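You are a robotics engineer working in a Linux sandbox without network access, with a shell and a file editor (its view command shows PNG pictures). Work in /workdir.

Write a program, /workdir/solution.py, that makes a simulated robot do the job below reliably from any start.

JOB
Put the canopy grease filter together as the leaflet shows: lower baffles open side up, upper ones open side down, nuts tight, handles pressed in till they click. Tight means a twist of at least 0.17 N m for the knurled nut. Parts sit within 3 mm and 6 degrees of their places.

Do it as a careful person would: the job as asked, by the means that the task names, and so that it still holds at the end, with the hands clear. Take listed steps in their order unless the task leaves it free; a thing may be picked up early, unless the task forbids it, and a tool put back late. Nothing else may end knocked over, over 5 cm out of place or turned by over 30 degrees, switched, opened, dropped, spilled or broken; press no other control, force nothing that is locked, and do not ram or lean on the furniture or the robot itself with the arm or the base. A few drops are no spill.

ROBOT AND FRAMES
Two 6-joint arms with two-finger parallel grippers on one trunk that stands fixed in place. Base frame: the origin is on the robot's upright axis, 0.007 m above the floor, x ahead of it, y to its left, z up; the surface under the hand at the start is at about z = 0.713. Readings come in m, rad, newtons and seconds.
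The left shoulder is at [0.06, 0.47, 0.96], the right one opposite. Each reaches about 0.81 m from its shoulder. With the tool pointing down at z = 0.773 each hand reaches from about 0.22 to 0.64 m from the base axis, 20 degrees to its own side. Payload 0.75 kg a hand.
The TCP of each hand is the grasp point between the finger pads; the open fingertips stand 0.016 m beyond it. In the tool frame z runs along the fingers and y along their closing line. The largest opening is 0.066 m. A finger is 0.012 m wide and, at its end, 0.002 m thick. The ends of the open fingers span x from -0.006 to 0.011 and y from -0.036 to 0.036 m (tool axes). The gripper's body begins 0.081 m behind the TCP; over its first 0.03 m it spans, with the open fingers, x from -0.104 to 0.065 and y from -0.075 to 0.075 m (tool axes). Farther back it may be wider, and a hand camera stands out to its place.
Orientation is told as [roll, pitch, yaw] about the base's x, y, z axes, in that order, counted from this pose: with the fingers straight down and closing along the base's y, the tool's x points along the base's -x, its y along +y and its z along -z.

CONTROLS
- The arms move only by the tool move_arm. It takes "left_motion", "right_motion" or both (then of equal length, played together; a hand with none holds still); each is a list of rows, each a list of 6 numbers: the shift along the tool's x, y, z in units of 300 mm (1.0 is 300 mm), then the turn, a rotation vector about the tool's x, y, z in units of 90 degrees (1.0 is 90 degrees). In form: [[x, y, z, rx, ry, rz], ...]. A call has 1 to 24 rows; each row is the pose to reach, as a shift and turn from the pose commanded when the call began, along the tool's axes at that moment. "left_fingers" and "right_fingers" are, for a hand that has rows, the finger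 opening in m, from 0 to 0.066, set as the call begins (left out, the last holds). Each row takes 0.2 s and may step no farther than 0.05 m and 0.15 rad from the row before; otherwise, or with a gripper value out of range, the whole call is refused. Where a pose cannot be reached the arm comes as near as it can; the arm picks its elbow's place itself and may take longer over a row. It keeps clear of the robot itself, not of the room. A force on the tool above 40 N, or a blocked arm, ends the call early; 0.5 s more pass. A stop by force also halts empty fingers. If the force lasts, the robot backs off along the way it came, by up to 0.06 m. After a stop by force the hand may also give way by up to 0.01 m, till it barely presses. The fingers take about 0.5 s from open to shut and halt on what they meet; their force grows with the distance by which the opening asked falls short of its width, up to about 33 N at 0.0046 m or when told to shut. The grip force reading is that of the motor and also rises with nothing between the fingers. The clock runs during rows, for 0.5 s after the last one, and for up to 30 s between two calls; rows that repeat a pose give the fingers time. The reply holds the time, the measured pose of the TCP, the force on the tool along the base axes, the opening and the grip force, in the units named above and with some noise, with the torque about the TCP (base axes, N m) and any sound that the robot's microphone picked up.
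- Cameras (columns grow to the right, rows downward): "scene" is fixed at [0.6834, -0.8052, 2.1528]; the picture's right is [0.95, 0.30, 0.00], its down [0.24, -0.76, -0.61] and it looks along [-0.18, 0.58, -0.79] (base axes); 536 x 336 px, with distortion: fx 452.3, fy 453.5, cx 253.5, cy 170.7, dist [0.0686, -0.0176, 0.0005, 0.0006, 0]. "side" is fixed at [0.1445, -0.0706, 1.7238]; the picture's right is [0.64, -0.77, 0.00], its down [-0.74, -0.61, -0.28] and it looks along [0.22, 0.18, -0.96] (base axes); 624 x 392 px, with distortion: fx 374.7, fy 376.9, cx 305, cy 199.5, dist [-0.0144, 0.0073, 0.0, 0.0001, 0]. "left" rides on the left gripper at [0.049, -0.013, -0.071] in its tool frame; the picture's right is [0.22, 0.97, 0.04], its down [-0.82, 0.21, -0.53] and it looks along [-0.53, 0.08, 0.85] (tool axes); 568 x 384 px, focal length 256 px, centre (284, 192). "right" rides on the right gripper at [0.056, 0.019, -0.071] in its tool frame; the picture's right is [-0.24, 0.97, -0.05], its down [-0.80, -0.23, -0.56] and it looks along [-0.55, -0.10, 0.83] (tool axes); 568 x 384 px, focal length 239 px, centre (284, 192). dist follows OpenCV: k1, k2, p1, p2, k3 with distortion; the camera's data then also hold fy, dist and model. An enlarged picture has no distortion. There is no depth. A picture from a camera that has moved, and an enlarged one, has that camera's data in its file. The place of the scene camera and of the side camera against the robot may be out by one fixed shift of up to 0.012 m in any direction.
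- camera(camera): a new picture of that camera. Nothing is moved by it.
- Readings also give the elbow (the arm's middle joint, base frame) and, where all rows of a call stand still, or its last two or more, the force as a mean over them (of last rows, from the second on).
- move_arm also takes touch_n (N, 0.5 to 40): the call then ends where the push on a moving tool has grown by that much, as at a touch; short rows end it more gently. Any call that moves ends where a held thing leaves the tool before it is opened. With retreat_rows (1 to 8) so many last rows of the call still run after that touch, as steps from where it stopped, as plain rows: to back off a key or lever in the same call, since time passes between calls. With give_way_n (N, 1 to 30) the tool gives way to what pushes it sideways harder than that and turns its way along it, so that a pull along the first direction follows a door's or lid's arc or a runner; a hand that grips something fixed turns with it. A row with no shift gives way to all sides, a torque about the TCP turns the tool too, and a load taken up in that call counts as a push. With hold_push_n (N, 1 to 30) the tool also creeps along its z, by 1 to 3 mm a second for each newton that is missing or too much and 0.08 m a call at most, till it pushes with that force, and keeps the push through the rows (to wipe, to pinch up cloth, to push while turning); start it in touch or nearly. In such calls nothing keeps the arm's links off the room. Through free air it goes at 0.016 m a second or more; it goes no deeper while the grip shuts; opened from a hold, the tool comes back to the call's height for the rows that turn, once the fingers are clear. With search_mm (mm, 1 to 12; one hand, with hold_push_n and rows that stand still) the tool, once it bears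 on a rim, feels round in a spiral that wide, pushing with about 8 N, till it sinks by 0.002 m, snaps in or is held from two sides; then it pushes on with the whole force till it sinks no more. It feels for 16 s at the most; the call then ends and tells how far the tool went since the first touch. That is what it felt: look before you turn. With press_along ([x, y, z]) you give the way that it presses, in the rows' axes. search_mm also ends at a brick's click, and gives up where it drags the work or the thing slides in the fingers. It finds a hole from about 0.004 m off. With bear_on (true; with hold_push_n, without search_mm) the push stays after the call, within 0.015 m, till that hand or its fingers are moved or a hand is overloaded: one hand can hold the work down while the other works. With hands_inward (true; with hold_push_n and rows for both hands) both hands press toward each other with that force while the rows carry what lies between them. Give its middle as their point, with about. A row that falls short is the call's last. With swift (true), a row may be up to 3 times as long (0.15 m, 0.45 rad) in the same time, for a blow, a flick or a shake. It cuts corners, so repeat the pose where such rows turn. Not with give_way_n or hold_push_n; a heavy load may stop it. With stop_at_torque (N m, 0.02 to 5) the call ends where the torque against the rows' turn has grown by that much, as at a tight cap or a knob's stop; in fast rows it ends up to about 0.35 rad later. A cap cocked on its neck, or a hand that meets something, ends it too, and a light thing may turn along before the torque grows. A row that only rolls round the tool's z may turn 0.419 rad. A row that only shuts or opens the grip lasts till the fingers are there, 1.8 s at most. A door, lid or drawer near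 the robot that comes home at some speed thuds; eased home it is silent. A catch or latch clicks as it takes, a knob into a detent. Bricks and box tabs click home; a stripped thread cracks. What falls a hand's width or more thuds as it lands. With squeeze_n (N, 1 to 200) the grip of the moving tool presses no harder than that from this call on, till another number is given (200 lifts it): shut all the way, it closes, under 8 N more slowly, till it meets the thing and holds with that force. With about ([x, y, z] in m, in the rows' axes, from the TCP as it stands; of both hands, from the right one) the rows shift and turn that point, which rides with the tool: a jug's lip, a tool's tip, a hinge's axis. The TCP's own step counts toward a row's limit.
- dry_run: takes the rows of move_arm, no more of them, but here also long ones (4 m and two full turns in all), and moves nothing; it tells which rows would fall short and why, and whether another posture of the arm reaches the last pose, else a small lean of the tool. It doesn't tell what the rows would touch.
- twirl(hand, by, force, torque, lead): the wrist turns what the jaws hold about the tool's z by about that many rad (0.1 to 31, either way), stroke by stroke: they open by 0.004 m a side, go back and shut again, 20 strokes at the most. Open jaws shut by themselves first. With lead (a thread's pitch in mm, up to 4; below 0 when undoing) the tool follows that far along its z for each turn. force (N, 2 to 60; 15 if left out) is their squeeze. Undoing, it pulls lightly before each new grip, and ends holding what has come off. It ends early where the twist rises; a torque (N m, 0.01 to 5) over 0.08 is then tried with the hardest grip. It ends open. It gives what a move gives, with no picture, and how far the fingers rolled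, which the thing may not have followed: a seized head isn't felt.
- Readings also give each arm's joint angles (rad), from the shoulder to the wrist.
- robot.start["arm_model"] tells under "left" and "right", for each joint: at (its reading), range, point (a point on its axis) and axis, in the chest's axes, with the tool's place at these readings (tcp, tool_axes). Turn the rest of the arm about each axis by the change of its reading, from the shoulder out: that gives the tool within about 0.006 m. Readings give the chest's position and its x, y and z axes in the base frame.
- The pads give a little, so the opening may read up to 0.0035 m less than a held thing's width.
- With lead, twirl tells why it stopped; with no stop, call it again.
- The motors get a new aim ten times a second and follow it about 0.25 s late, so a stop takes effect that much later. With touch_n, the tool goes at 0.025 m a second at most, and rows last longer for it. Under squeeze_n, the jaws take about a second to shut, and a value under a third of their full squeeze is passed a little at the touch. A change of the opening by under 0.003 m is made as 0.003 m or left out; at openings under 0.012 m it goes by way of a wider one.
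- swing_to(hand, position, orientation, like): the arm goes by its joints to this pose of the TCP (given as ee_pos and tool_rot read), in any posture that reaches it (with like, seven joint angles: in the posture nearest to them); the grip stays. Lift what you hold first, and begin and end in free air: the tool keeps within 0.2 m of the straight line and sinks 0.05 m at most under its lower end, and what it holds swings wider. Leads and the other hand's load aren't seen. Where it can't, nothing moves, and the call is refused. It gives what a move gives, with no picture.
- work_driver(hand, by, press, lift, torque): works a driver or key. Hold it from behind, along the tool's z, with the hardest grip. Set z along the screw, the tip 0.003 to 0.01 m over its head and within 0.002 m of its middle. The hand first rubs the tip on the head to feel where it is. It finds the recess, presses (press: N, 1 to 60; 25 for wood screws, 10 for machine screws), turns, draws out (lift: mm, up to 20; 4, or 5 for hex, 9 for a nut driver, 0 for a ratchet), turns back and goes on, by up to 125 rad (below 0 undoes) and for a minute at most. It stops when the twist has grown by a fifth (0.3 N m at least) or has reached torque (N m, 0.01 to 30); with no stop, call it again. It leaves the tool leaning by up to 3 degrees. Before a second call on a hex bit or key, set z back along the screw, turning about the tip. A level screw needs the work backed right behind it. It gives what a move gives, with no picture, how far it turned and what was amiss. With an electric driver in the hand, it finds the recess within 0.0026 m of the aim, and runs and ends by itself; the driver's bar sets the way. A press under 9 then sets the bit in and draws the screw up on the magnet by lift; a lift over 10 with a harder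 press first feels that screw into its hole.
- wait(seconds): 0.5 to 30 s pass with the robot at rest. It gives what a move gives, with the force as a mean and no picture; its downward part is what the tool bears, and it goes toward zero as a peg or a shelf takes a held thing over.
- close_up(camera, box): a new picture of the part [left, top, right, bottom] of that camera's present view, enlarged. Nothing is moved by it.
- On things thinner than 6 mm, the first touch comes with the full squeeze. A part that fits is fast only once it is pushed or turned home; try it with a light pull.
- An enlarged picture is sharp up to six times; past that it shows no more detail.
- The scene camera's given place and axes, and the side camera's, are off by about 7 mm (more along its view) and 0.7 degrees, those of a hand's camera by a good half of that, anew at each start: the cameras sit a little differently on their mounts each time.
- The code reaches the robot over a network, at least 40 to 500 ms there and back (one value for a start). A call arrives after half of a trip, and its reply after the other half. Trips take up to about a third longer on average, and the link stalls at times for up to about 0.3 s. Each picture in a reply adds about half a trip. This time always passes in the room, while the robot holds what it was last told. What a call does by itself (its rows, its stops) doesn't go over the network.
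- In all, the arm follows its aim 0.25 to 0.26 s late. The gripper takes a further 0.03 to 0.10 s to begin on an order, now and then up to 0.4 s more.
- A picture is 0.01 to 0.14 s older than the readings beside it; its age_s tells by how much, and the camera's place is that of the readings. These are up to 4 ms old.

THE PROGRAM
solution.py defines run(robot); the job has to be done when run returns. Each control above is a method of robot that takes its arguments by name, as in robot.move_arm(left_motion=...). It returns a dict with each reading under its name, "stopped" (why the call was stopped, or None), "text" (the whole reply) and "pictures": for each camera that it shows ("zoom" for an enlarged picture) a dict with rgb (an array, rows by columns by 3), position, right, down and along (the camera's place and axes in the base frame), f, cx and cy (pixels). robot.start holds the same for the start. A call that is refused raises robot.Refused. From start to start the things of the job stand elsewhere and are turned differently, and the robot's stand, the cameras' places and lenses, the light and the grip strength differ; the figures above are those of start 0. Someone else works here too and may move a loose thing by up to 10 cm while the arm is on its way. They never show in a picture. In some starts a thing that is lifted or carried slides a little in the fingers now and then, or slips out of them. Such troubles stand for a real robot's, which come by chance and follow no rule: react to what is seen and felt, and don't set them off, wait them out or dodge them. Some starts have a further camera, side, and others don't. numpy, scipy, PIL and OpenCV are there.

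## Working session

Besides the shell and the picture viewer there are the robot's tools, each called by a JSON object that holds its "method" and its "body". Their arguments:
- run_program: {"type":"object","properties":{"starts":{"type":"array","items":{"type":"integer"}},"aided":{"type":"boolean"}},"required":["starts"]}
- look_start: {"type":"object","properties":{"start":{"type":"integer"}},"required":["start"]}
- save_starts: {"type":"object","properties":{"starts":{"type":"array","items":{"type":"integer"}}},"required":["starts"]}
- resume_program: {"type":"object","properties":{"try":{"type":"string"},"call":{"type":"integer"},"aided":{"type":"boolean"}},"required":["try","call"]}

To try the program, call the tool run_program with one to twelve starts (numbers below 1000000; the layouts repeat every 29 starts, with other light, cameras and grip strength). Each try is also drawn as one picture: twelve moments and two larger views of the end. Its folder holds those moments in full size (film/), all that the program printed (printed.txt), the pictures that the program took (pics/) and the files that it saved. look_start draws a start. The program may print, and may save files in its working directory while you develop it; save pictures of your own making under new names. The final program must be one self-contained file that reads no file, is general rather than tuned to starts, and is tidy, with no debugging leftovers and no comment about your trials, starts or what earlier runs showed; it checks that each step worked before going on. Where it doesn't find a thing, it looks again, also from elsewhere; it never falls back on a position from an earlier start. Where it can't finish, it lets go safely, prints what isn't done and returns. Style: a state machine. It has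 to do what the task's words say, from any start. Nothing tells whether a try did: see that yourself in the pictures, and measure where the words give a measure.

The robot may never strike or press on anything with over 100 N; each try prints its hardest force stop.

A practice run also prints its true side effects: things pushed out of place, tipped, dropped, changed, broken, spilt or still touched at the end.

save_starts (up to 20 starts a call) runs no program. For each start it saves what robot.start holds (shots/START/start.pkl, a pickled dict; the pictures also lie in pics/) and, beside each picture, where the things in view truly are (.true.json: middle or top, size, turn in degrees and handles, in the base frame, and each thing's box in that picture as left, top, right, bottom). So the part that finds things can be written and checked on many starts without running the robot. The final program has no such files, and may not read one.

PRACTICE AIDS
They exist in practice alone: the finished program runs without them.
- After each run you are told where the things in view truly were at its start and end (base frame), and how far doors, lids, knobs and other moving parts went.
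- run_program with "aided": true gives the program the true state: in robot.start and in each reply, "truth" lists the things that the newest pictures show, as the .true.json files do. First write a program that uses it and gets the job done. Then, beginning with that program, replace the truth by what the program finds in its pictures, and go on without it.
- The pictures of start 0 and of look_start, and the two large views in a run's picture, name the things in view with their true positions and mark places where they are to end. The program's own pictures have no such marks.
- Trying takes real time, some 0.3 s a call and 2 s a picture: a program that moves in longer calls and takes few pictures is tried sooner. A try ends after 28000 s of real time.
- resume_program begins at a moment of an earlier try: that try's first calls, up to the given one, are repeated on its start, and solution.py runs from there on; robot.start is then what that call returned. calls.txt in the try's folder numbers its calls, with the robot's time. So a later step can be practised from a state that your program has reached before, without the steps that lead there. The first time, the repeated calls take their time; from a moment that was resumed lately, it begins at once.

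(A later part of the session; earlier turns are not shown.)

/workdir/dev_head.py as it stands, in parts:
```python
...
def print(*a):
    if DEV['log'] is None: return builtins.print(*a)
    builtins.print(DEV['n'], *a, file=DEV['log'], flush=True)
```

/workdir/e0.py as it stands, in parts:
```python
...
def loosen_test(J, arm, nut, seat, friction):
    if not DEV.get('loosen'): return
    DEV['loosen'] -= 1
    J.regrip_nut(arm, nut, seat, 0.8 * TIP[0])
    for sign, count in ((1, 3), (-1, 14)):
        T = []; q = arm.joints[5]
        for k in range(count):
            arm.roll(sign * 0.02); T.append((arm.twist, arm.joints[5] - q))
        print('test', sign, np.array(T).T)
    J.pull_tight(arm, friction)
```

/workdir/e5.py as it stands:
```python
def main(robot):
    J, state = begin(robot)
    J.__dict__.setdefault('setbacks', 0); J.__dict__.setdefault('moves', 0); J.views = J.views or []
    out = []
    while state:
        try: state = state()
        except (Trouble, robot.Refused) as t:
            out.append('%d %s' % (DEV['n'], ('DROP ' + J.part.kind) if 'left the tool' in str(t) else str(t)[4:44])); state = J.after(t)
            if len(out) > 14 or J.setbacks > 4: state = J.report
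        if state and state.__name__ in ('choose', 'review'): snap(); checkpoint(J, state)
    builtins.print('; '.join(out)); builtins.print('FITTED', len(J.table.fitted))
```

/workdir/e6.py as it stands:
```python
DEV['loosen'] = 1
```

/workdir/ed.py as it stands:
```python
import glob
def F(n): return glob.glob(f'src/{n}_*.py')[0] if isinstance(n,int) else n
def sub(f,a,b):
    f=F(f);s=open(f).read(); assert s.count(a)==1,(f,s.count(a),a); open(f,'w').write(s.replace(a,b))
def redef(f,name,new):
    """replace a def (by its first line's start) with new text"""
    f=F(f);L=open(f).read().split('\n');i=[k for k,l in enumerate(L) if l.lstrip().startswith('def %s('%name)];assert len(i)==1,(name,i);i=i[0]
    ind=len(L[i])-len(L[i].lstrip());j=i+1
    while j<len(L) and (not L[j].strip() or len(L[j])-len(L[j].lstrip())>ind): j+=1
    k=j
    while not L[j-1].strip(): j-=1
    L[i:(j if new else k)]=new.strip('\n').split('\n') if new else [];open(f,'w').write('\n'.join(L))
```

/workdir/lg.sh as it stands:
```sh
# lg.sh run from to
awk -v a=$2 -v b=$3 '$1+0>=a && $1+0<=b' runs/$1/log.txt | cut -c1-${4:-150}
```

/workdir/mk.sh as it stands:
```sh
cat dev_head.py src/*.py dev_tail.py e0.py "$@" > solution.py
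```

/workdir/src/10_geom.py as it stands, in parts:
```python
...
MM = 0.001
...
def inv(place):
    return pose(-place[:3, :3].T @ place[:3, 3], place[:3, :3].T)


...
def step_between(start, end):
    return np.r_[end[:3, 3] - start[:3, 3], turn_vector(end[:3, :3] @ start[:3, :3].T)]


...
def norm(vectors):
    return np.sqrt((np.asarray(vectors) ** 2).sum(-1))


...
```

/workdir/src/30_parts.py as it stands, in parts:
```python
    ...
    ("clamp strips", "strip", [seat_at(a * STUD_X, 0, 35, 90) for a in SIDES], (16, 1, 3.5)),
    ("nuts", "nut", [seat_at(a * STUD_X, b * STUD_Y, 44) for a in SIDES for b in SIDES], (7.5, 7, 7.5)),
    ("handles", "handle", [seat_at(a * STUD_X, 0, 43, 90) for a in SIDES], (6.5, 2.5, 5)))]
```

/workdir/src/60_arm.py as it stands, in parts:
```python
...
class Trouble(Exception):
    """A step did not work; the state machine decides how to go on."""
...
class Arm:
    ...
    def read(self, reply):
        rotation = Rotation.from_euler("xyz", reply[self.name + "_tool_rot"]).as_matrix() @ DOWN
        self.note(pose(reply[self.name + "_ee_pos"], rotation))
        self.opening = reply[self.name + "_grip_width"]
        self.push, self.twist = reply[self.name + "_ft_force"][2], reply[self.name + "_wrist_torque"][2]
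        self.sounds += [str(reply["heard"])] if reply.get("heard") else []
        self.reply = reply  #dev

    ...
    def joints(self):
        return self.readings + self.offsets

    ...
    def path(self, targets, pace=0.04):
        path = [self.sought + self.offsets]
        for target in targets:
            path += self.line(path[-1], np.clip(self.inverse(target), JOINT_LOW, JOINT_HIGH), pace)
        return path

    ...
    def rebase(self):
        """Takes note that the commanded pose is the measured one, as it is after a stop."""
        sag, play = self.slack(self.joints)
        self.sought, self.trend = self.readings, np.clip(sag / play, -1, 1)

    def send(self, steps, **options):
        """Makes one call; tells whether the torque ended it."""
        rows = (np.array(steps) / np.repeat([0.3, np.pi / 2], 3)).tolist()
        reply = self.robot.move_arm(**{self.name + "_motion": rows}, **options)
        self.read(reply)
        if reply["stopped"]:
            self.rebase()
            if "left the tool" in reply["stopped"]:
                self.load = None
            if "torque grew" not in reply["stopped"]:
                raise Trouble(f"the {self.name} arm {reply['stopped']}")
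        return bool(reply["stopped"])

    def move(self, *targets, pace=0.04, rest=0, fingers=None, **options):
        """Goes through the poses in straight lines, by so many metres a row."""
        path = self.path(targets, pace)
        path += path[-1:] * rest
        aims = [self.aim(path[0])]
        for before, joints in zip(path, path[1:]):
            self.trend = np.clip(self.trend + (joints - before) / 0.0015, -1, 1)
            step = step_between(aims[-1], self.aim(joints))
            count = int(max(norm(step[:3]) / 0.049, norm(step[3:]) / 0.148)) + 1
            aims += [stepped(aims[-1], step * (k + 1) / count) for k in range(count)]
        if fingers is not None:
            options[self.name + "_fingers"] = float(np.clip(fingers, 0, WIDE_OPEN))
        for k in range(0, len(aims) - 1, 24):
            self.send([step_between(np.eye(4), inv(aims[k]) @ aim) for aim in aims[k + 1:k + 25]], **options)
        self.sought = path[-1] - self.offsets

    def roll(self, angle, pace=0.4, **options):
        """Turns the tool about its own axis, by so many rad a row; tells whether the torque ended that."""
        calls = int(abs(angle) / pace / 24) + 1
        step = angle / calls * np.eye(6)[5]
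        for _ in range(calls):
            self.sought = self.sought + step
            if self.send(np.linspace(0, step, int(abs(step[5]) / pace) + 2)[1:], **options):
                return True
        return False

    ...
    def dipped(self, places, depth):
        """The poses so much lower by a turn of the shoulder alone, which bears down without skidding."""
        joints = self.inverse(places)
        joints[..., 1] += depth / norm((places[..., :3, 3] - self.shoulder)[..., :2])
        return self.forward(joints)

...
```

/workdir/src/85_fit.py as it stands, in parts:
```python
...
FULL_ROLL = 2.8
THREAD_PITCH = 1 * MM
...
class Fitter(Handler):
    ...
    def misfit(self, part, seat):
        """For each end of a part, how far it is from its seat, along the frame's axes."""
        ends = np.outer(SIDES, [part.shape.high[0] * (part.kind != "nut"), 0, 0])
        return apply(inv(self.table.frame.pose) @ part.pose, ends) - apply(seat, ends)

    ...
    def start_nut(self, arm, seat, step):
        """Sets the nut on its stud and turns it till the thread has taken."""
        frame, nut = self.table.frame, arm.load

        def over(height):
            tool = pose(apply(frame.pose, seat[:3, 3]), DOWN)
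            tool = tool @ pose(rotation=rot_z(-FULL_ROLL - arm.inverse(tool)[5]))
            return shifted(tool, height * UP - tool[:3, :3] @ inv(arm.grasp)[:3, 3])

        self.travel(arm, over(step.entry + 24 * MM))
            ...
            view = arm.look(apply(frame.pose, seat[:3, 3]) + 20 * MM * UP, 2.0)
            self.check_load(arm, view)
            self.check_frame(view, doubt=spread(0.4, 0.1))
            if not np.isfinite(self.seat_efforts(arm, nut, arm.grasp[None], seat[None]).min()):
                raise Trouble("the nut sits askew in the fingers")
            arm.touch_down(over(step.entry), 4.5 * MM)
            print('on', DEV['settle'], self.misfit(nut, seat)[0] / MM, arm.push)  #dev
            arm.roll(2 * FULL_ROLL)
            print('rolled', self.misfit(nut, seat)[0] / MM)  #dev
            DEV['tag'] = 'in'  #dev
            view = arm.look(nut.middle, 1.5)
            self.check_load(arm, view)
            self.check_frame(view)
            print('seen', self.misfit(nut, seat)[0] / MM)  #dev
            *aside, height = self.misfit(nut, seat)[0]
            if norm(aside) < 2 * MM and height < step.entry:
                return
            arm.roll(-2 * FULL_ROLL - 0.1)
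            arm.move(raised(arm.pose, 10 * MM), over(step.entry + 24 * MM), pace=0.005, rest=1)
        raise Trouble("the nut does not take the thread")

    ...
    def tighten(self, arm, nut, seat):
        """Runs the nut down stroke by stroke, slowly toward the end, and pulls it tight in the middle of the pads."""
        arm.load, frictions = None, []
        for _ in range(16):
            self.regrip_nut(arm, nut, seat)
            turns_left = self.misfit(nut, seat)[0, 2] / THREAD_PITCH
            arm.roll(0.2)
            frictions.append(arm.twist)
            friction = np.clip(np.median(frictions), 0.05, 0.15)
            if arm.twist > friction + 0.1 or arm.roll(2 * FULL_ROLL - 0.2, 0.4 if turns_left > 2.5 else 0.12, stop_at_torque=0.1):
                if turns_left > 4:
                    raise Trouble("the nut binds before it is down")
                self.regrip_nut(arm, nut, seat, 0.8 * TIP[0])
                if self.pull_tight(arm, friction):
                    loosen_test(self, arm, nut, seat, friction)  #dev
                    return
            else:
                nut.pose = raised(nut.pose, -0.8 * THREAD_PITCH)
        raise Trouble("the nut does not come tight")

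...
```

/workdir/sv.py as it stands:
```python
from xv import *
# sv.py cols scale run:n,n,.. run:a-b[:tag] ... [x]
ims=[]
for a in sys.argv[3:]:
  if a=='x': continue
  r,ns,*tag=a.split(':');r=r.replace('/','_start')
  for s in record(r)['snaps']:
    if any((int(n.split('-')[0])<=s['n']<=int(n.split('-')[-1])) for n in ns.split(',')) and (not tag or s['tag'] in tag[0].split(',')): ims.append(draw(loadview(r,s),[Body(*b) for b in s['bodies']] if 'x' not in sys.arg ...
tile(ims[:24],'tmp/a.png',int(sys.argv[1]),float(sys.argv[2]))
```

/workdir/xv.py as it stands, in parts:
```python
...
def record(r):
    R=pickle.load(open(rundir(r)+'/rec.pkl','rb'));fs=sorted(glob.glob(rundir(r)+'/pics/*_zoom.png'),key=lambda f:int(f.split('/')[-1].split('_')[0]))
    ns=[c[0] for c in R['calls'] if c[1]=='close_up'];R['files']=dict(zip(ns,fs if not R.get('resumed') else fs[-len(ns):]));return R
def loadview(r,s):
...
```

{"method": "resume_program", "body": {"try": "022_start10", "call": 831}}

```text
start 10: the program ran to its end; ended at 1592 s after 206 calls; force stops 0; side effects: none; picture: runs/026_start10/film.png
truly, at the start (base frame, m): 
truly, at the end (base frame, m): filter frame middle [0.392, 0.209, 0.747], turned -97.0 degrees; baffle middle [0.387, 0.161, 0.732], turned -97.0 degrees; baffle middle [0.398, 0.257, 0.732], turned 83.0 degrees; baffle middle [0.403, 0.304, 0.732], turned -97.0 degrees; baffle middle [0.381, 0.114, 0.732], turned -97.0 degrees; baffle middle [0.392, 0.209, 0.732], turned 83.0 degrees; baffle middle [0.401, 0.28, 0.751], turned 82.0 degrees; baffle middle [0.389, 0.185, 0.751], turned 83.0 degrees; baffle middle [0.395, 0.232, 0.751], turned 83.0 degrees; baffle middle [0.384, 0.137, 0.751], turned 83.0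 degrees; spacer comb middle [0.476, 0.198, 0.749], turned -97.0 degrees; clamp bar middle [0.476, 0.199, 0.762], turned -97.0 degrees; spacer comb middle [0.308, 0.22, 0.749], turned -97.0 degrees; clamp bar middle [0.308, 0.22, 0.762], turned -97.0 degrees; filter handle middle [0.476, 0.199, 0.777], turned 83.0 degrees; filter handle middle [0.308, 0.22, 0.777], turned 83.0 degrees

FITTED 19
calls 206 real 639 cpu 5
```

```bash
cd /workdir && cut -c1-175 runs/026_start10/log.txt | grep -v " frame \| load "
```

```text
0 resume (np.float64(0.003623892162330344), '/workdir/runs/022_start10/ck/831.pkl')
0 == pull left [-35.  25.   0.] []
8 take left baffle room 12.5 (2, array([1.54, 1.22])) (0, array([0.55, 0.05])) w 29.4 33.4 [-0.67 -0.1  -0.04 -0.14 -0.22  0.6 ]
13 == fetch nuts 8.94 left [0.63 0.05] [ 2.55 -0.68  1.98] [-0.63  0.17 -0.75]
15 confirm nut 0.75 [ 0.26  1.09 -0.17  0.   -0.03  0.3 ]
24 take left nut room 14.0 (5, array([0.43, 0.75])) (1, array([1.  , 0.09])) w 22.4 32.6 [ 1.42 -0.46  0.59 -0.25 -0.4  -0.27]
26 spot 600 1.1 [0.35 0.03]
32 == fetch nuts 0.0 left [0.35 0.02] [-3.5  0.   2.8] [ 0.  0. -1.]
35 confirm nut 0.92 [ 2.51  1.44  0.12  0.04 -0.01 -0.  ]
42 take left nut room 11.1 (4, array([0.54, 1.68])) (0, array([0.45, 0.65])) w 22.599999999999998 32.9 [ 0.45 -1.24  0.46  0.08  0.04  0.05]
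52 on [-0.45  3.86  2.3   6.3  -5.21  2.22] [-0.16  0.52  5.41] 0.9
53 rolled [-0.42  0.63  4.71]
54 seen [-0.05 -0.04  6.88]
57 nut 0.7 [-0.72  0.7  -0.48] [-0.82  0.57  4.52]
64 nut 0.75 [-0.62  0.7   0.08] [-0.72  0.59  3.57]
73 nut 0.69 [-0.55  0.54 -0.09] [-0.65  0.43  3.22]
82 nut 0.69 [-0.76  0.76 -0.2 ] [-0.87  0.63  2.05]
91 nut 0.71 [-0.77  0.5   0.09] [-0.84  0.39  1.07]
100 nut 0.75 [-0.98  0.91 -0.09] [-1.1   0.77 -0.13]
107   < move_arm stopped in row 13 (left hand): the torque grew by the amount asked; the com 
110 nut 0.72 [-0.82  0.74 -0.7 ] [-0.92  0.63 -0.66]
117 tight [0.13 0.22 0.32] 0.05 0.0224
120 nut 0.73 [-0.79  0.53  0.02] [-0.85  0.42 -0.58]
125 test 1 [[0.12 0.15 0.19]
 [0.01 0.03 0.04]]
139 test -1 [[-0.02 -0.21 -0.27 -0.23 -0.19 -0.18 -0.16 -0.15 -0.14 -0.11 -0.08 -0.1  -0.12 -0.03]
 [ 0.   -0.   -0.02 -0.05 -0.07 -0.08 -0.11 -0.13 -0.15 -0.17 -0.19 -0.22 -0.23 -0.26]]
151 tight [0.09 0.14 0.12 0.16 0.19 0.14 0.18 0.21 0.27 0.27 0.27 0.31] 0.05 0.0224
153 == fetch handles 0.14 left [0.58 0.19] [ 0.    0.   19.37] [ 0.17 -0.   -0.98]
155 confirm handle 0.78 [ 0.09 -0.96  1.08 -0.03 -0.31  0.24]
159 take left handle room 15.8 (0, array([1.96, 2.04])) (1, array([0.9 , 1.08])) w 10.8 33.5 [ 0.76  0.27 -1.09  0.07 -0.35  0.13]
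169 lower [-1.25 -2.08  0.5   1.07 -2.75 -1.1 ] [-0.05 -0.15  3.72  0.   -0.15  4.02] 3.3
170    in [ 0.   -0.32  3.6   0.04 -0.32  3.91]
171 [] tip [85.05  3.22 63.75] F [-6.1, 3.3, 2.1] T [-0.01, 0.13, 0.0] w 0.0108 33.0 roll -1.8
172 [] tip [85.85  2.8  62.75] F [-3.3, 0.4, 5.6] T [0.07, 0.04, -0.03] w 0.0108 33.0 roll -1.8
173 [] tip [86.    2.59 62.46] F [-1.7, 1.0, 8.3] T [0.07, 0.18, -0.09] w 0.0108 32.8 roll -1.79
174 [] tip [86.34  2.6  61.78] F [-0.8, 0.6, 12.6] T [0.12, 0.27, -0.06] w 0.0108 33.3 roll -1.79
175   < move_arm  snap
175 ['snap'] tip [85.15  3.21 60.88] F [0.9, 1.3, 18.4] T [0.16, 0.37, -0.15] w 0.0108 33.0 roll -1.79
178 == fetch handles 0.88 left [0.62 0.19] [ 0.    0.   19.37] [-0.17  0.   -0.98]
180 confirm handle 0.8 [-0.63 -0.26  0.93  0.02  1.29  0.78]
187 take left handle room 15.8 (1, array([0.82, 0.19])) (2, array([2.68, 5.38])) w 10.8 32.9 [ 1.1   1.8  -0.7   0.28 -0.08  0.15]
197 lower [ 1.69  1.45 -0.41 -5.18 -2.41  5.12] [ 1.3  -0.16  3.42  0.99 -0.16  3.61] 4.6
198    in [ 1.22 -0.42  3.16  0.86 -0.43  3.44]
199 [] tip [-83.63   4.83  64.2 ] F [-5.3, 5.3, 6.1] T [-0.14, 0.1, 0.0] w 0.0108 33.2 roll -1.95
200 [] tip [-83.64   4.7   63.51] F [-2.8, 5.4, 11.5] T [-0.2, -0.13, -0.02] w 0.0108 33.1 roll -1.95
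201 [] tip [-83.75   4.78  62.41] F [-1.7, 5.8, 16.0] T [-0.04, 0.12, -0.05] w 0.0108 33.1 roll -1.95
202   < move_arm  snap
202 ['snap'] tip [-84.8    5.65  61.19] F [-2.9, 6.9, 20.5] T [0.11, 0.15, -0.08] w 0.0108 32.8 roll -1.95
206 The filter is put together.
```

View /workdir/runs/026_start10/film.png

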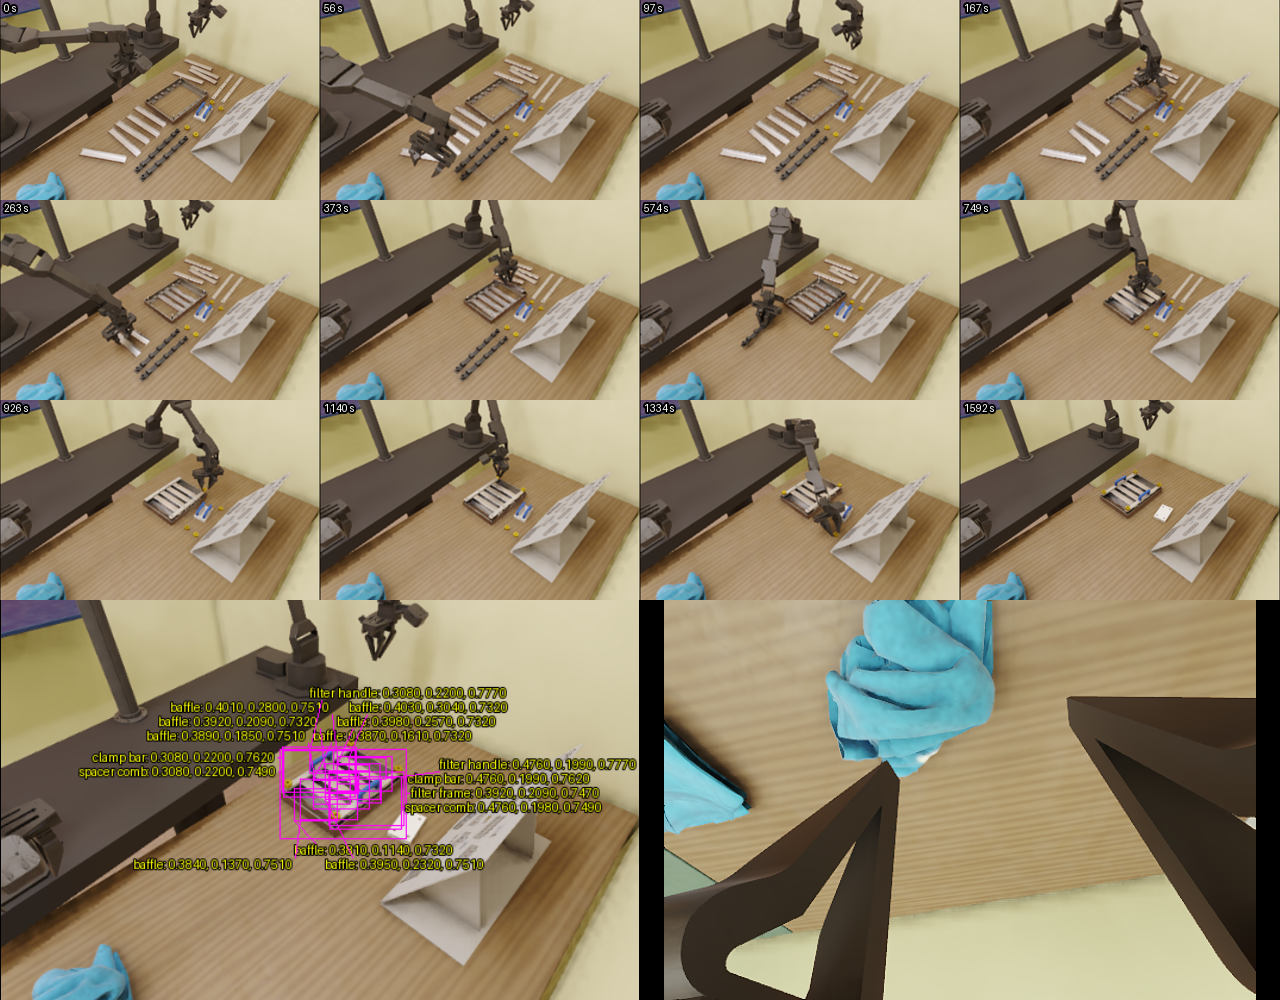

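```bash
cd /workdir && cut -c1-175 runs/025_start7/log.txt | grep -v " frame \| load " | awk '$1<345 && ($2=="tight"||$2=="loose"||$2=="test"||$2=="seen"||$2=="=="||$1~/\[/)'; sh lg.sh 025_start7 345 455 150 | grep -v " frame "; sh lg.sh 025_start7 570 610 150
```

```text
0 == fetch nuts 0.0 left [0.53 0.28] [-0.91 -3.38  2.8 ] [ 0.  0. -1.]
21 seen [ 0.2  -0.42  7.74]
31 seen [-0.25 -0.11  6.19]
86 tight [0.15 0.15 0.19 0.26 0.28] 0.05 0.0225
95 test 1 [[0.08 0.09 0.05]
109 test -1 [[-0.12 -0.24 -0.23 -0.21 -0.18 -0.2  -0.2  -0.19 -0.16 -0.16 -0.15 -0.11 -0.14 -0.1 ]
121 tight [0.06 0.06 0.11 0.09 0.09 0.13 0.13 0.15 0.2  0.22 0.25 0.33] 0.05 0.0225
123 == fetch nuts 0.19 left [0.59 0.26] [3.03 1.75 2.8 ] [ 0.  0. -1.]
138 == fetch nuts 0.0 left [0.57 0.28] [-3.5  0.   2.8] [ 0.  0. -1.]
159 seen [ 0.04 -0.16  5.66]
221 tight [0.13 0.15 0.22 0.2  0.26 0.23 0.28] 0.05 0.0225
223 == fetch nuts 7.77 left [0.54 0.04] [ 3.29 -0.    4.  ] [ 0.34 -0.   -0.94]
240 == fetch nuts 0.0 right [ 0.35 -0.06] [-3.5  0.   2.8] [ 0.  0. -1.]
261 seen [-0.16  0.44  6.93]
321 tight [0.08 0.11 0.11 0.18 0.22 0.24 0.27 0.32] 0.05 0.0225
323 == pull left [-25.  15.   0.] []
339 == fetch nuts 8.01 left [0.59 0.08] [ 2.85 -1.64  1.6 ] [-0.3   0.17 -0.94]
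349 take left nut room 15.4 (2, array([0.57, 0.8 ])) (2, array([1.63, 1.28])) w 22.3 30.7 [-0.96  0.88 -1.03  0.31  0.31 -0.41]
351 load [0.8  0.81] 122 [-2.22  1.45 -1.23  0.52  0.45 -0.07]
351 spot 600 0.63 [0.52 0.23]
353 load [0.84 0.81] 125 [ 0.1  -0.08  0.14  0.02  0.04  0.  ]
356 == fetch nuts 0.0 left [0.52 0.23] [-3.5  0.   2.8] [ 0.  0. -1.]
359 confirm nut 0.9 [-0.09  3.07  0.18 -0.05 -0.05 -0.05]
369 take left nut room 15.8 (4, array([0.22, 0.8 ])) (2, array([1.52, 0.38])) w 22.3 30.6 [ 0.15 -0.96 -0.04 -0.04 -0.08 -0.29]
371 load [0.81 0.83] 122 [ 0.65 -0.15 -1.17  0.36  1.07 -0.01]
374 load [0.8  0.75] 138 [-0.02 -0.13  0.13 -0.03 -0.01 -0.  ]
378 on [-0.57  8.68  4.24  1.6  -0.95  1.87] [-0.3   0.5   7.28] 1.9
379 rolled [-0.07  0.27  4.97]
380 load [0.86] 131 [-0.07 -0.02 -0.14 -0.01  0.02 -0.  ]
380 seen [ 0.47 -0.01  7.98]
384 load [0.78 0.74] 140 [-0.04  0.    0.08 -0.04  0.01 -0.  ]
388 on [ 1.1  -0.88 -6.35 -0.23  0.51  3.39] [0.11 0.51 5.68] 1.4
389 rolled [-0.2   0.32  4.56]
390 load [0.88] 132 [ 0.08  0.05 -0.02 -0.    0.01  0.  ]
390 seen [ 0.4  -0.02  7.68]
394 load [0.8  0.76] 138 [ 0.   -0.04  0.19 -0.03  0.01 -0.  ]
398 on [ -1.11  -0.15 -12.31  -1.31   8.61  -1.11] [-1.2  -0.51  7.3 ] 4.1
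399 rolled [1.27 0.64 4.87]
400 load [0.86] 132 [ 0.27  0.05  0.38  0.   -0.   -0.  ]
400 seen [ 0.4  -0.    8.06]
404 load [0.79 0.73] 138 [-0.12 -0.04  0.22 -0.01 -0.01 -0.  ]
408 on [-0.21 -3.49  5.2   0.74 -0.94 -0.29] [-0.48  0.26  7.09] 2.5
409 rolled [-0.09  0.53  5.47]
410 load [0.86] 133 [-0.99 -0.01 -0.13 -0.01  0.01 -0.  ]
410 seen [0.43 0.07 8.05]
412 Setback: the nut does not take the thread
413 spot 600 0.62 [ 0.27 -0.02]
415 load [0.89] 122 [-0.19  0.05  0.43  0.   -0.01  0.  ]
428 review 0.05 5
428 follow 0.77 [-0.37 -1.4   1.43 -0.44  0.04  0.22]
428 guesses [0 0]
428 found nut [274.56 -22.6    6.23] -78 [ 0. -0.  1.]
428 nut 0.90 | 0.64/0.50
428 == fetch nuts 0.0 left [ 0.27 -0.02] [-3.5  0.   2.8] [ 0.  0. -1.]
430 confirm nut 0.93 [-0.2   0.09  0.1   0.04  0.04  0.  ]
436 take left nut room 14.3 (0, array([0.83, 0.55])) (2, array([1.59, 0.43])) w 22.9 31.2 [-0.51  1.34 -1.67  0.21  0.04 -0.32]
438 load [0.89] 122 [ 0.15 -0.25 -0.29  0.02  0.01 -0.  ]
442 load [0.72 0.72] 142 [ 0.1  -0.09 -0.37 -0.11  0.98 -0.  ]
446 on [ 1.35  8.66  5.74 -1.54 -5.5   2.83] [-0.01  0.48  6.47] 0.7
447 rolled [ 0.33 -0.98  5.3 ]
448 load [0.82 0.77] 139 [ 1.33 -0.1   0.06  0.02  0.   -0.  ]
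448 seen [ 0.43 -0.01  7.93]
452 load [0.77 0.72] 155 [ 0.1   0.    0.17  0.   -0.   -0.  ]
452 Setback: the nut sits askew in the fingers
453 spot 600 0.71 [ 0.3  -0.02]
455 load [0.9] 128 [ 0.03  0.06 -0.13  0.    0.    0.  ]
573 take left nut room 12.8 (3, array([0.45, 1.48])) (1, array([1.07, 0.77])) w 22.5 30.9 [ 0.22 -0.98 -0.67 -0.17 -0.16  0.11]
575 load [0.84 0.79] 123 [ 0.53  0.19 -0.31 -0.    0.02 -0.  ]
578 frame 0.83 1034 [-0.15  0.63  0.03 -0.12  0.15  0.02] [ 0.09  0.08 -0.14 -0.01 -0.05 -0.01] [  0.89 538.  ]
579 load [0.73 0.74] 139 [ 0.02 -0.1   0.01 -0.61  0.77 -0.01]
579 frame 0.76 913 [-0.05 -0.09  0.14 -0.19  0.03  0.01] [-0.05 -0.11 -0.21 -0.16  0.04  0.05] [  0.87 615.  ]
583 on [ 0.89  1.88  9.38  1.37 -6.42 -1.23] [ 0.29 -0.33  6.42] 1.2
584 rolled [ 0.4  -0.2   5.32]
585 load [0.84 0.79] 129 [ 0.38  0.43 -0.22 -0.    0.01  0.  ]
585 frame 0.73 941 [-0.52  0.46 -0.63  0.54 -0.22 -0.09] [-0.14  0.16 -0.82  0.03  0.18 -0.04] [  0.94 394.  ]
585 seen [ 0.57 -0.14  7.94]
588 frame 0.82 1052 [ 0.74 -0.34  1.36 -0.22  0.07  0.07] [ 0.08  0.07 -0.13  0.   -0.06  0.  ] [  0.9 556. ]
589 load [0.76 0.7 ] 136 [ 0.1   0.07 -0.01  0.01  0.   -0.  ]
589 frame 0.77 921 [ 0.05 -0.14  0.27 -0.2  -0.06 -0.01] [-0.04 -0.1  -0.24 -0.16  0.02  0.04] [  0.88 625.  ]
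593 on [ 1.49  1.81  3.55 -0.23 -7.25 -3.84] [0.18 0.62 6.05] 0.9
594 rolled [-0.15  0.83  5.04]
595 load [0.85 0.81] 129 [-0.    0.07 -0.19 -0.01  0.03  0.  ]
595 frame 0.72 955 [-0.32  0.8  -0.49  0.51 -0.15 -0.04] [-0.22  0.19 -1.01  0.03  0.17 -0.04] [  0.93 401.  ]
595 seen [ 0.47 -0.08  7.89]
598 frame 0.76 1061 [-2.29 -0.14  1.26  0.04 -0.25  0.04] [-0.21  0.07 -0.4   0.02 -0.03  0.04] [  0.83 525.  ]
599 load [0.76 0.7 ] 137 [ 0.09  0.03  0.01 -0.01 -0.01 -0.  ]
599 frame 0.61 1002 [-0.09 -0.08  0.22 -0.18  0.17 -0.01] [-0.15 -0.28  0.18 -0.3   0.08  0.1 ] [  0.8 632. ]
603 on [-0.89 -8.09  5.15  1.48 -6.44  4.34] [ 0.6  -0.76  7.35] 2.9
604   < move_arm stopped in row 5 (left hand): the force on the tool passed its limit at 40  
604 Setback: the left arm stopped in row 5 (left hand): the force on the tool passed its limit at 40 N (the readings are from after the stop); the com
604 Not done: 1 of the nuts, 2 of the handles
```

```bash
cd /workdir && grep -h " frame " runs/025_start7/log.txt | awk '$1==380||$1==374||$1==373||$1==21||$1==31||$1==15||$1==159||$1==153||$1==261||$1==255' | cut -c1-150;  grep " nut 0" runs/025_start7/log.txt | cut -c1-70 | head -9; python sv.py 3 0.75 025/7:374,380,21,34,79,585
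```

```text
15 frame 0.67 644 [-0.18  0.27 -0.41  0.    0.12 -0.01] [-0.04  0.09 -0.51  0.01  0.09  0.08] [  0.85 221.  ]
21 frame 0.78 947 [-0.79 -0.74 -0.31 -0.21  0.16 -0.18] [-0.01 -0.07 -0.32 -0.07 -0.    0.1 ] [  0.94 468.  ]
31 frame 0.8 914 [ 0.07  0.68  1.2   0.04 -0.16 -0.42] [-0.18 -0.02 -0.73 -0.08  0.18  0.13] [  0.93 462.  ]
153 frame 0.81 395 [ 0.02  0.05  0.02  0.01 -0.09  0.02] [ 0.02  0.03  0.   -0.    0.   -0.04] [  0.79 169.  ]
159 frame 0.75 439 [-0.66 -0.35  0.3  -0.08  0.11  0.17] [-0.08  0.06  0.13 -0.01  0.01  0.03] [  0.8 108. ]
255 frame 0.71 459 [-0.08  0.18  0.54 -0.03 -0.1   0.07] [-0.03  0.08 -0.52  0.02 -0.01  0.08] [  0.68 139.  ]
261 frame 0.74 597 [ 0.09 -0.16  0.35 -0.18 -0.17  0.09] [ 0.58 -0.14 -0.27  0.01  0.01  0.05] [  0.71 267.  ]
373 frame 0.83 1137 [-1.36 -0.75  0.23 -0.17  0.03 -0.18] [ 0.09  0.12 -0.25  0.01 -0.04  0.01] [  0.89 566.  ]
374 frame 0.75 1013 [-0.05 -0.11  0.12 -0.19 -0.1   0.  ] [ 0.03 -0.04 -0.39 -0.15  0.09  0.02] [  0.87 618.  ]
380 frame 0.71 962 [ 0.05  0.15 -0.98  0.5  -0.22 -0.13] [-0.31  0.19 -1.03  0.05  0.31 -0.  ] [  0.93 402.  ]
2 confirm nut 0.91 [ 0.33 -1.15 -0.    0.02  0.06  0.03]
34 nut 0.69 [-0.6   0.37 -0.34] [-0.65  0.37  5.69]
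40 nut 0.72 [-0.65  0.54  0.04] [-0.68  0.54  4.35]
46 nut 0.71 [-0.53  0.38 -0.25] [-0.55  0.38  3.85]
53 nut 0.7 [-0.43  0.36 -0.09] [-0.45  0.36  3.  ]
61 nut 0.66 [-0.41  0.38  0.06] [-0.42  0.38  2.01]
69 nut 0.7 [-0.52  0.38 -0.07] [-0.53  0.38  1.08]
78 nut 0.74 [-0.51  0.38 -0.72] [-0.51  0.38  0.67]
89 nut 0.69 [-0.47  0.22  0.05] [-0.47  0.22  0.61]
```

View /workdir/tmp/a.png

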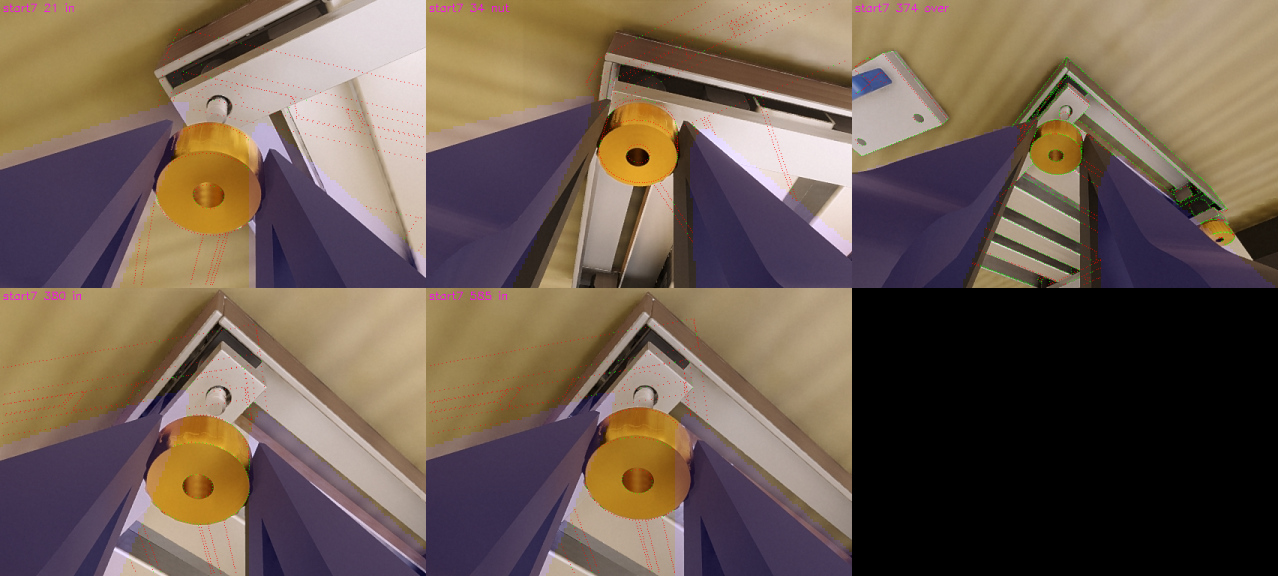

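```bash
cd /workdir && cat > /tmp/p5.py <<'EOF'
import sys; sys.path.insert(0,'.')
from ed import *
sub('xv.py',"fs if not R.get('resumed') else fs[-len(ns):]","fs[-len(ns):]")
sub(30,"(7.5, 7, 7.5)","(7.5, 7, 10.5)")
sub(85,'''            print('rolled', self.misfit(nut, seat)[0] / MM)  #dev
''','''            print('rolled', self.misfit(nut, seat)[0] / MM)  #dev
            at_rest = arm.pose
            arm.move(arm.dipped(at_rest, -9 * MM), pace=0.004, rest=1)
            print('pulled', self.misfit(nut, seat)[0] / MM, arm.push)  #dev
''')
sub(85,'''            if norm(aside) < 2 * MM and height < step.entry:
                return
            arm.roll(-2 * FULL_ROLL - 0.1)
''','''            if norm(aside) < 2 * MM and height < step.allowance:
                return arm.move(at_rest)
            arm.roll(-FULL_ROLL - 0.1 - arm.joints[5])
''')
sub(85,'"""Sets the nut on its stud and turns it till the thread has taken."""','"""Sets the nut on its stud, turns it, and tries with a light pull whether the thread has taken."""')
redef(60,'send','''
    def send(self, steps, **options):
        """Makes one call; tells why it was stopped, if it was."""
        rows = (np.array(steps) / np.repeat([0.3, np.pi / 2], 3)).tolist()
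        reply = self.robot.move_arm(**{self.name + "_motion": rows}, **options)
        self.read(reply)
        if reply["stopped"]:
            self.rebase()
            if "left the tool" in reply["stopped"] and self.load:
                kind, self.load = self.load.kind, None
                raise Trouble(f"the {kind} has slipped out of the fingers")
        return reply["stopped"]
''')
sub(60,'''            self.send([step_between(np.eye(4), inv(aims[k]) @ aim) for aim in aims[k + 1:k + 25]], **options)
''','''            stopped = self.send([step_between(np.eye(4), inv(aims[k]) @ aim) for aim in aims[k + 1:k + 25]], **options)
            if stopped:
                raise Trouble(f"the {self.name} arm {stopped}")
''')
sub(60,"tells whether the torque ended that.","tells whether that was stopped.")
sub(85,'''                if turns_left > 4:
                    raise Trouble("the nut binds before it is down")
''','')
sub(85,'''                    loosen_test(self, arm, nut, seat, friction)  #dev
''','''                    loosen_test(self, arm, nut, seat, friction)  #dev
                    if min(turns_left, self.misfit(nut, seat)[0, 2] / THREAD_PITCH) > 3.5:
                        raise Trouble("the nut binds before it is down")
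''')
sub('e5.py',"'left the tool' in","'slipped' in")
sub('e0.py',"((1, 3), (-1, 14))","((1, 30), (-1, 8))")
sub('e0.py',"arm.roll(sign * 0.02)","arm.roll(0.05 if sign > 0 else -0.02)")
EOF
python /tmp/p5.py; sh mk.sh e5.py e6.py; ls runs/025_start7/ck | tr '\n' ' '; echo /workdir/runs/025_start7/ck/969.pkl > resume.txt; python sv.py 3 0.75 025/7:374,380,21,34,78,585
```

```text
1031.pkl 1041.pkl 1072.pkl 1084.pkl 1122.pkl 1132.pkl 1162.pkl 1176.pkl 736.pkl 751.pkl 836.pkl 853.pkl 936.pkl 952.pkl 969.pkl 
```

{"method": "resume_program", "body": {"try": "025_start7", "call": 969}}

```text
start 7: the program ran to its end; ended at 2023 s after 364 calls; force stops 0; side effects: none; picture: runs/027_start7/film.png
truly, at the start (base frame, m): 
truly, at the end (base frame, m): filter frame middle [0.343, 0.176, 0.753], turned -96.0 degrees; baffle middle [0.338, 0.128, 0.738], turned -97.0 degrees; baffle middle [0.349, 0.224, 0.738], turned 83.0 degrees; baffle middle [0.343, 0.176, 0.738], turned -96.0 degrees; baffle middle [0.333, 0.081, 0.738], turned 84.0 degrees; baffle middle [0.354, 0.271, 0.738], turned -96.0 degrees; baffle middle [0.351, 0.247, 0.757], turned 84.0 degrees; baffle middle [0.34, 0.152, 0.757], turned 84.0 degrees; baffle middle [0.335, 0.104, 0.757], turned 84.0 degrees; baffle middle [0.345, 0.199, 0.757], turned 84.0 degrees; spacer comb middle [0.259, 0.185, 0.755], turned -96.0 degrees; clamp bar middle [0.258, 0.185, 0.768], turned -96.0 degrees; spacer comb middle [0.427, 0.166, 0.755], turned -96.0 degrees; clamp bar middle [0.427, 0.166, 0.768], turned -96.0 degrees; filter handle middle [0.258, 0.185, 0.783], turned -96.0 degrees; filter handle middle [0.427, 0.166, 0.783], turned 84.0 degrees
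14 nut sits askew in the fingers; 229 handle does not show in the fingers; 318 handle does not go in
FITTED 19
calls 364 real 1263 cpu 34
```

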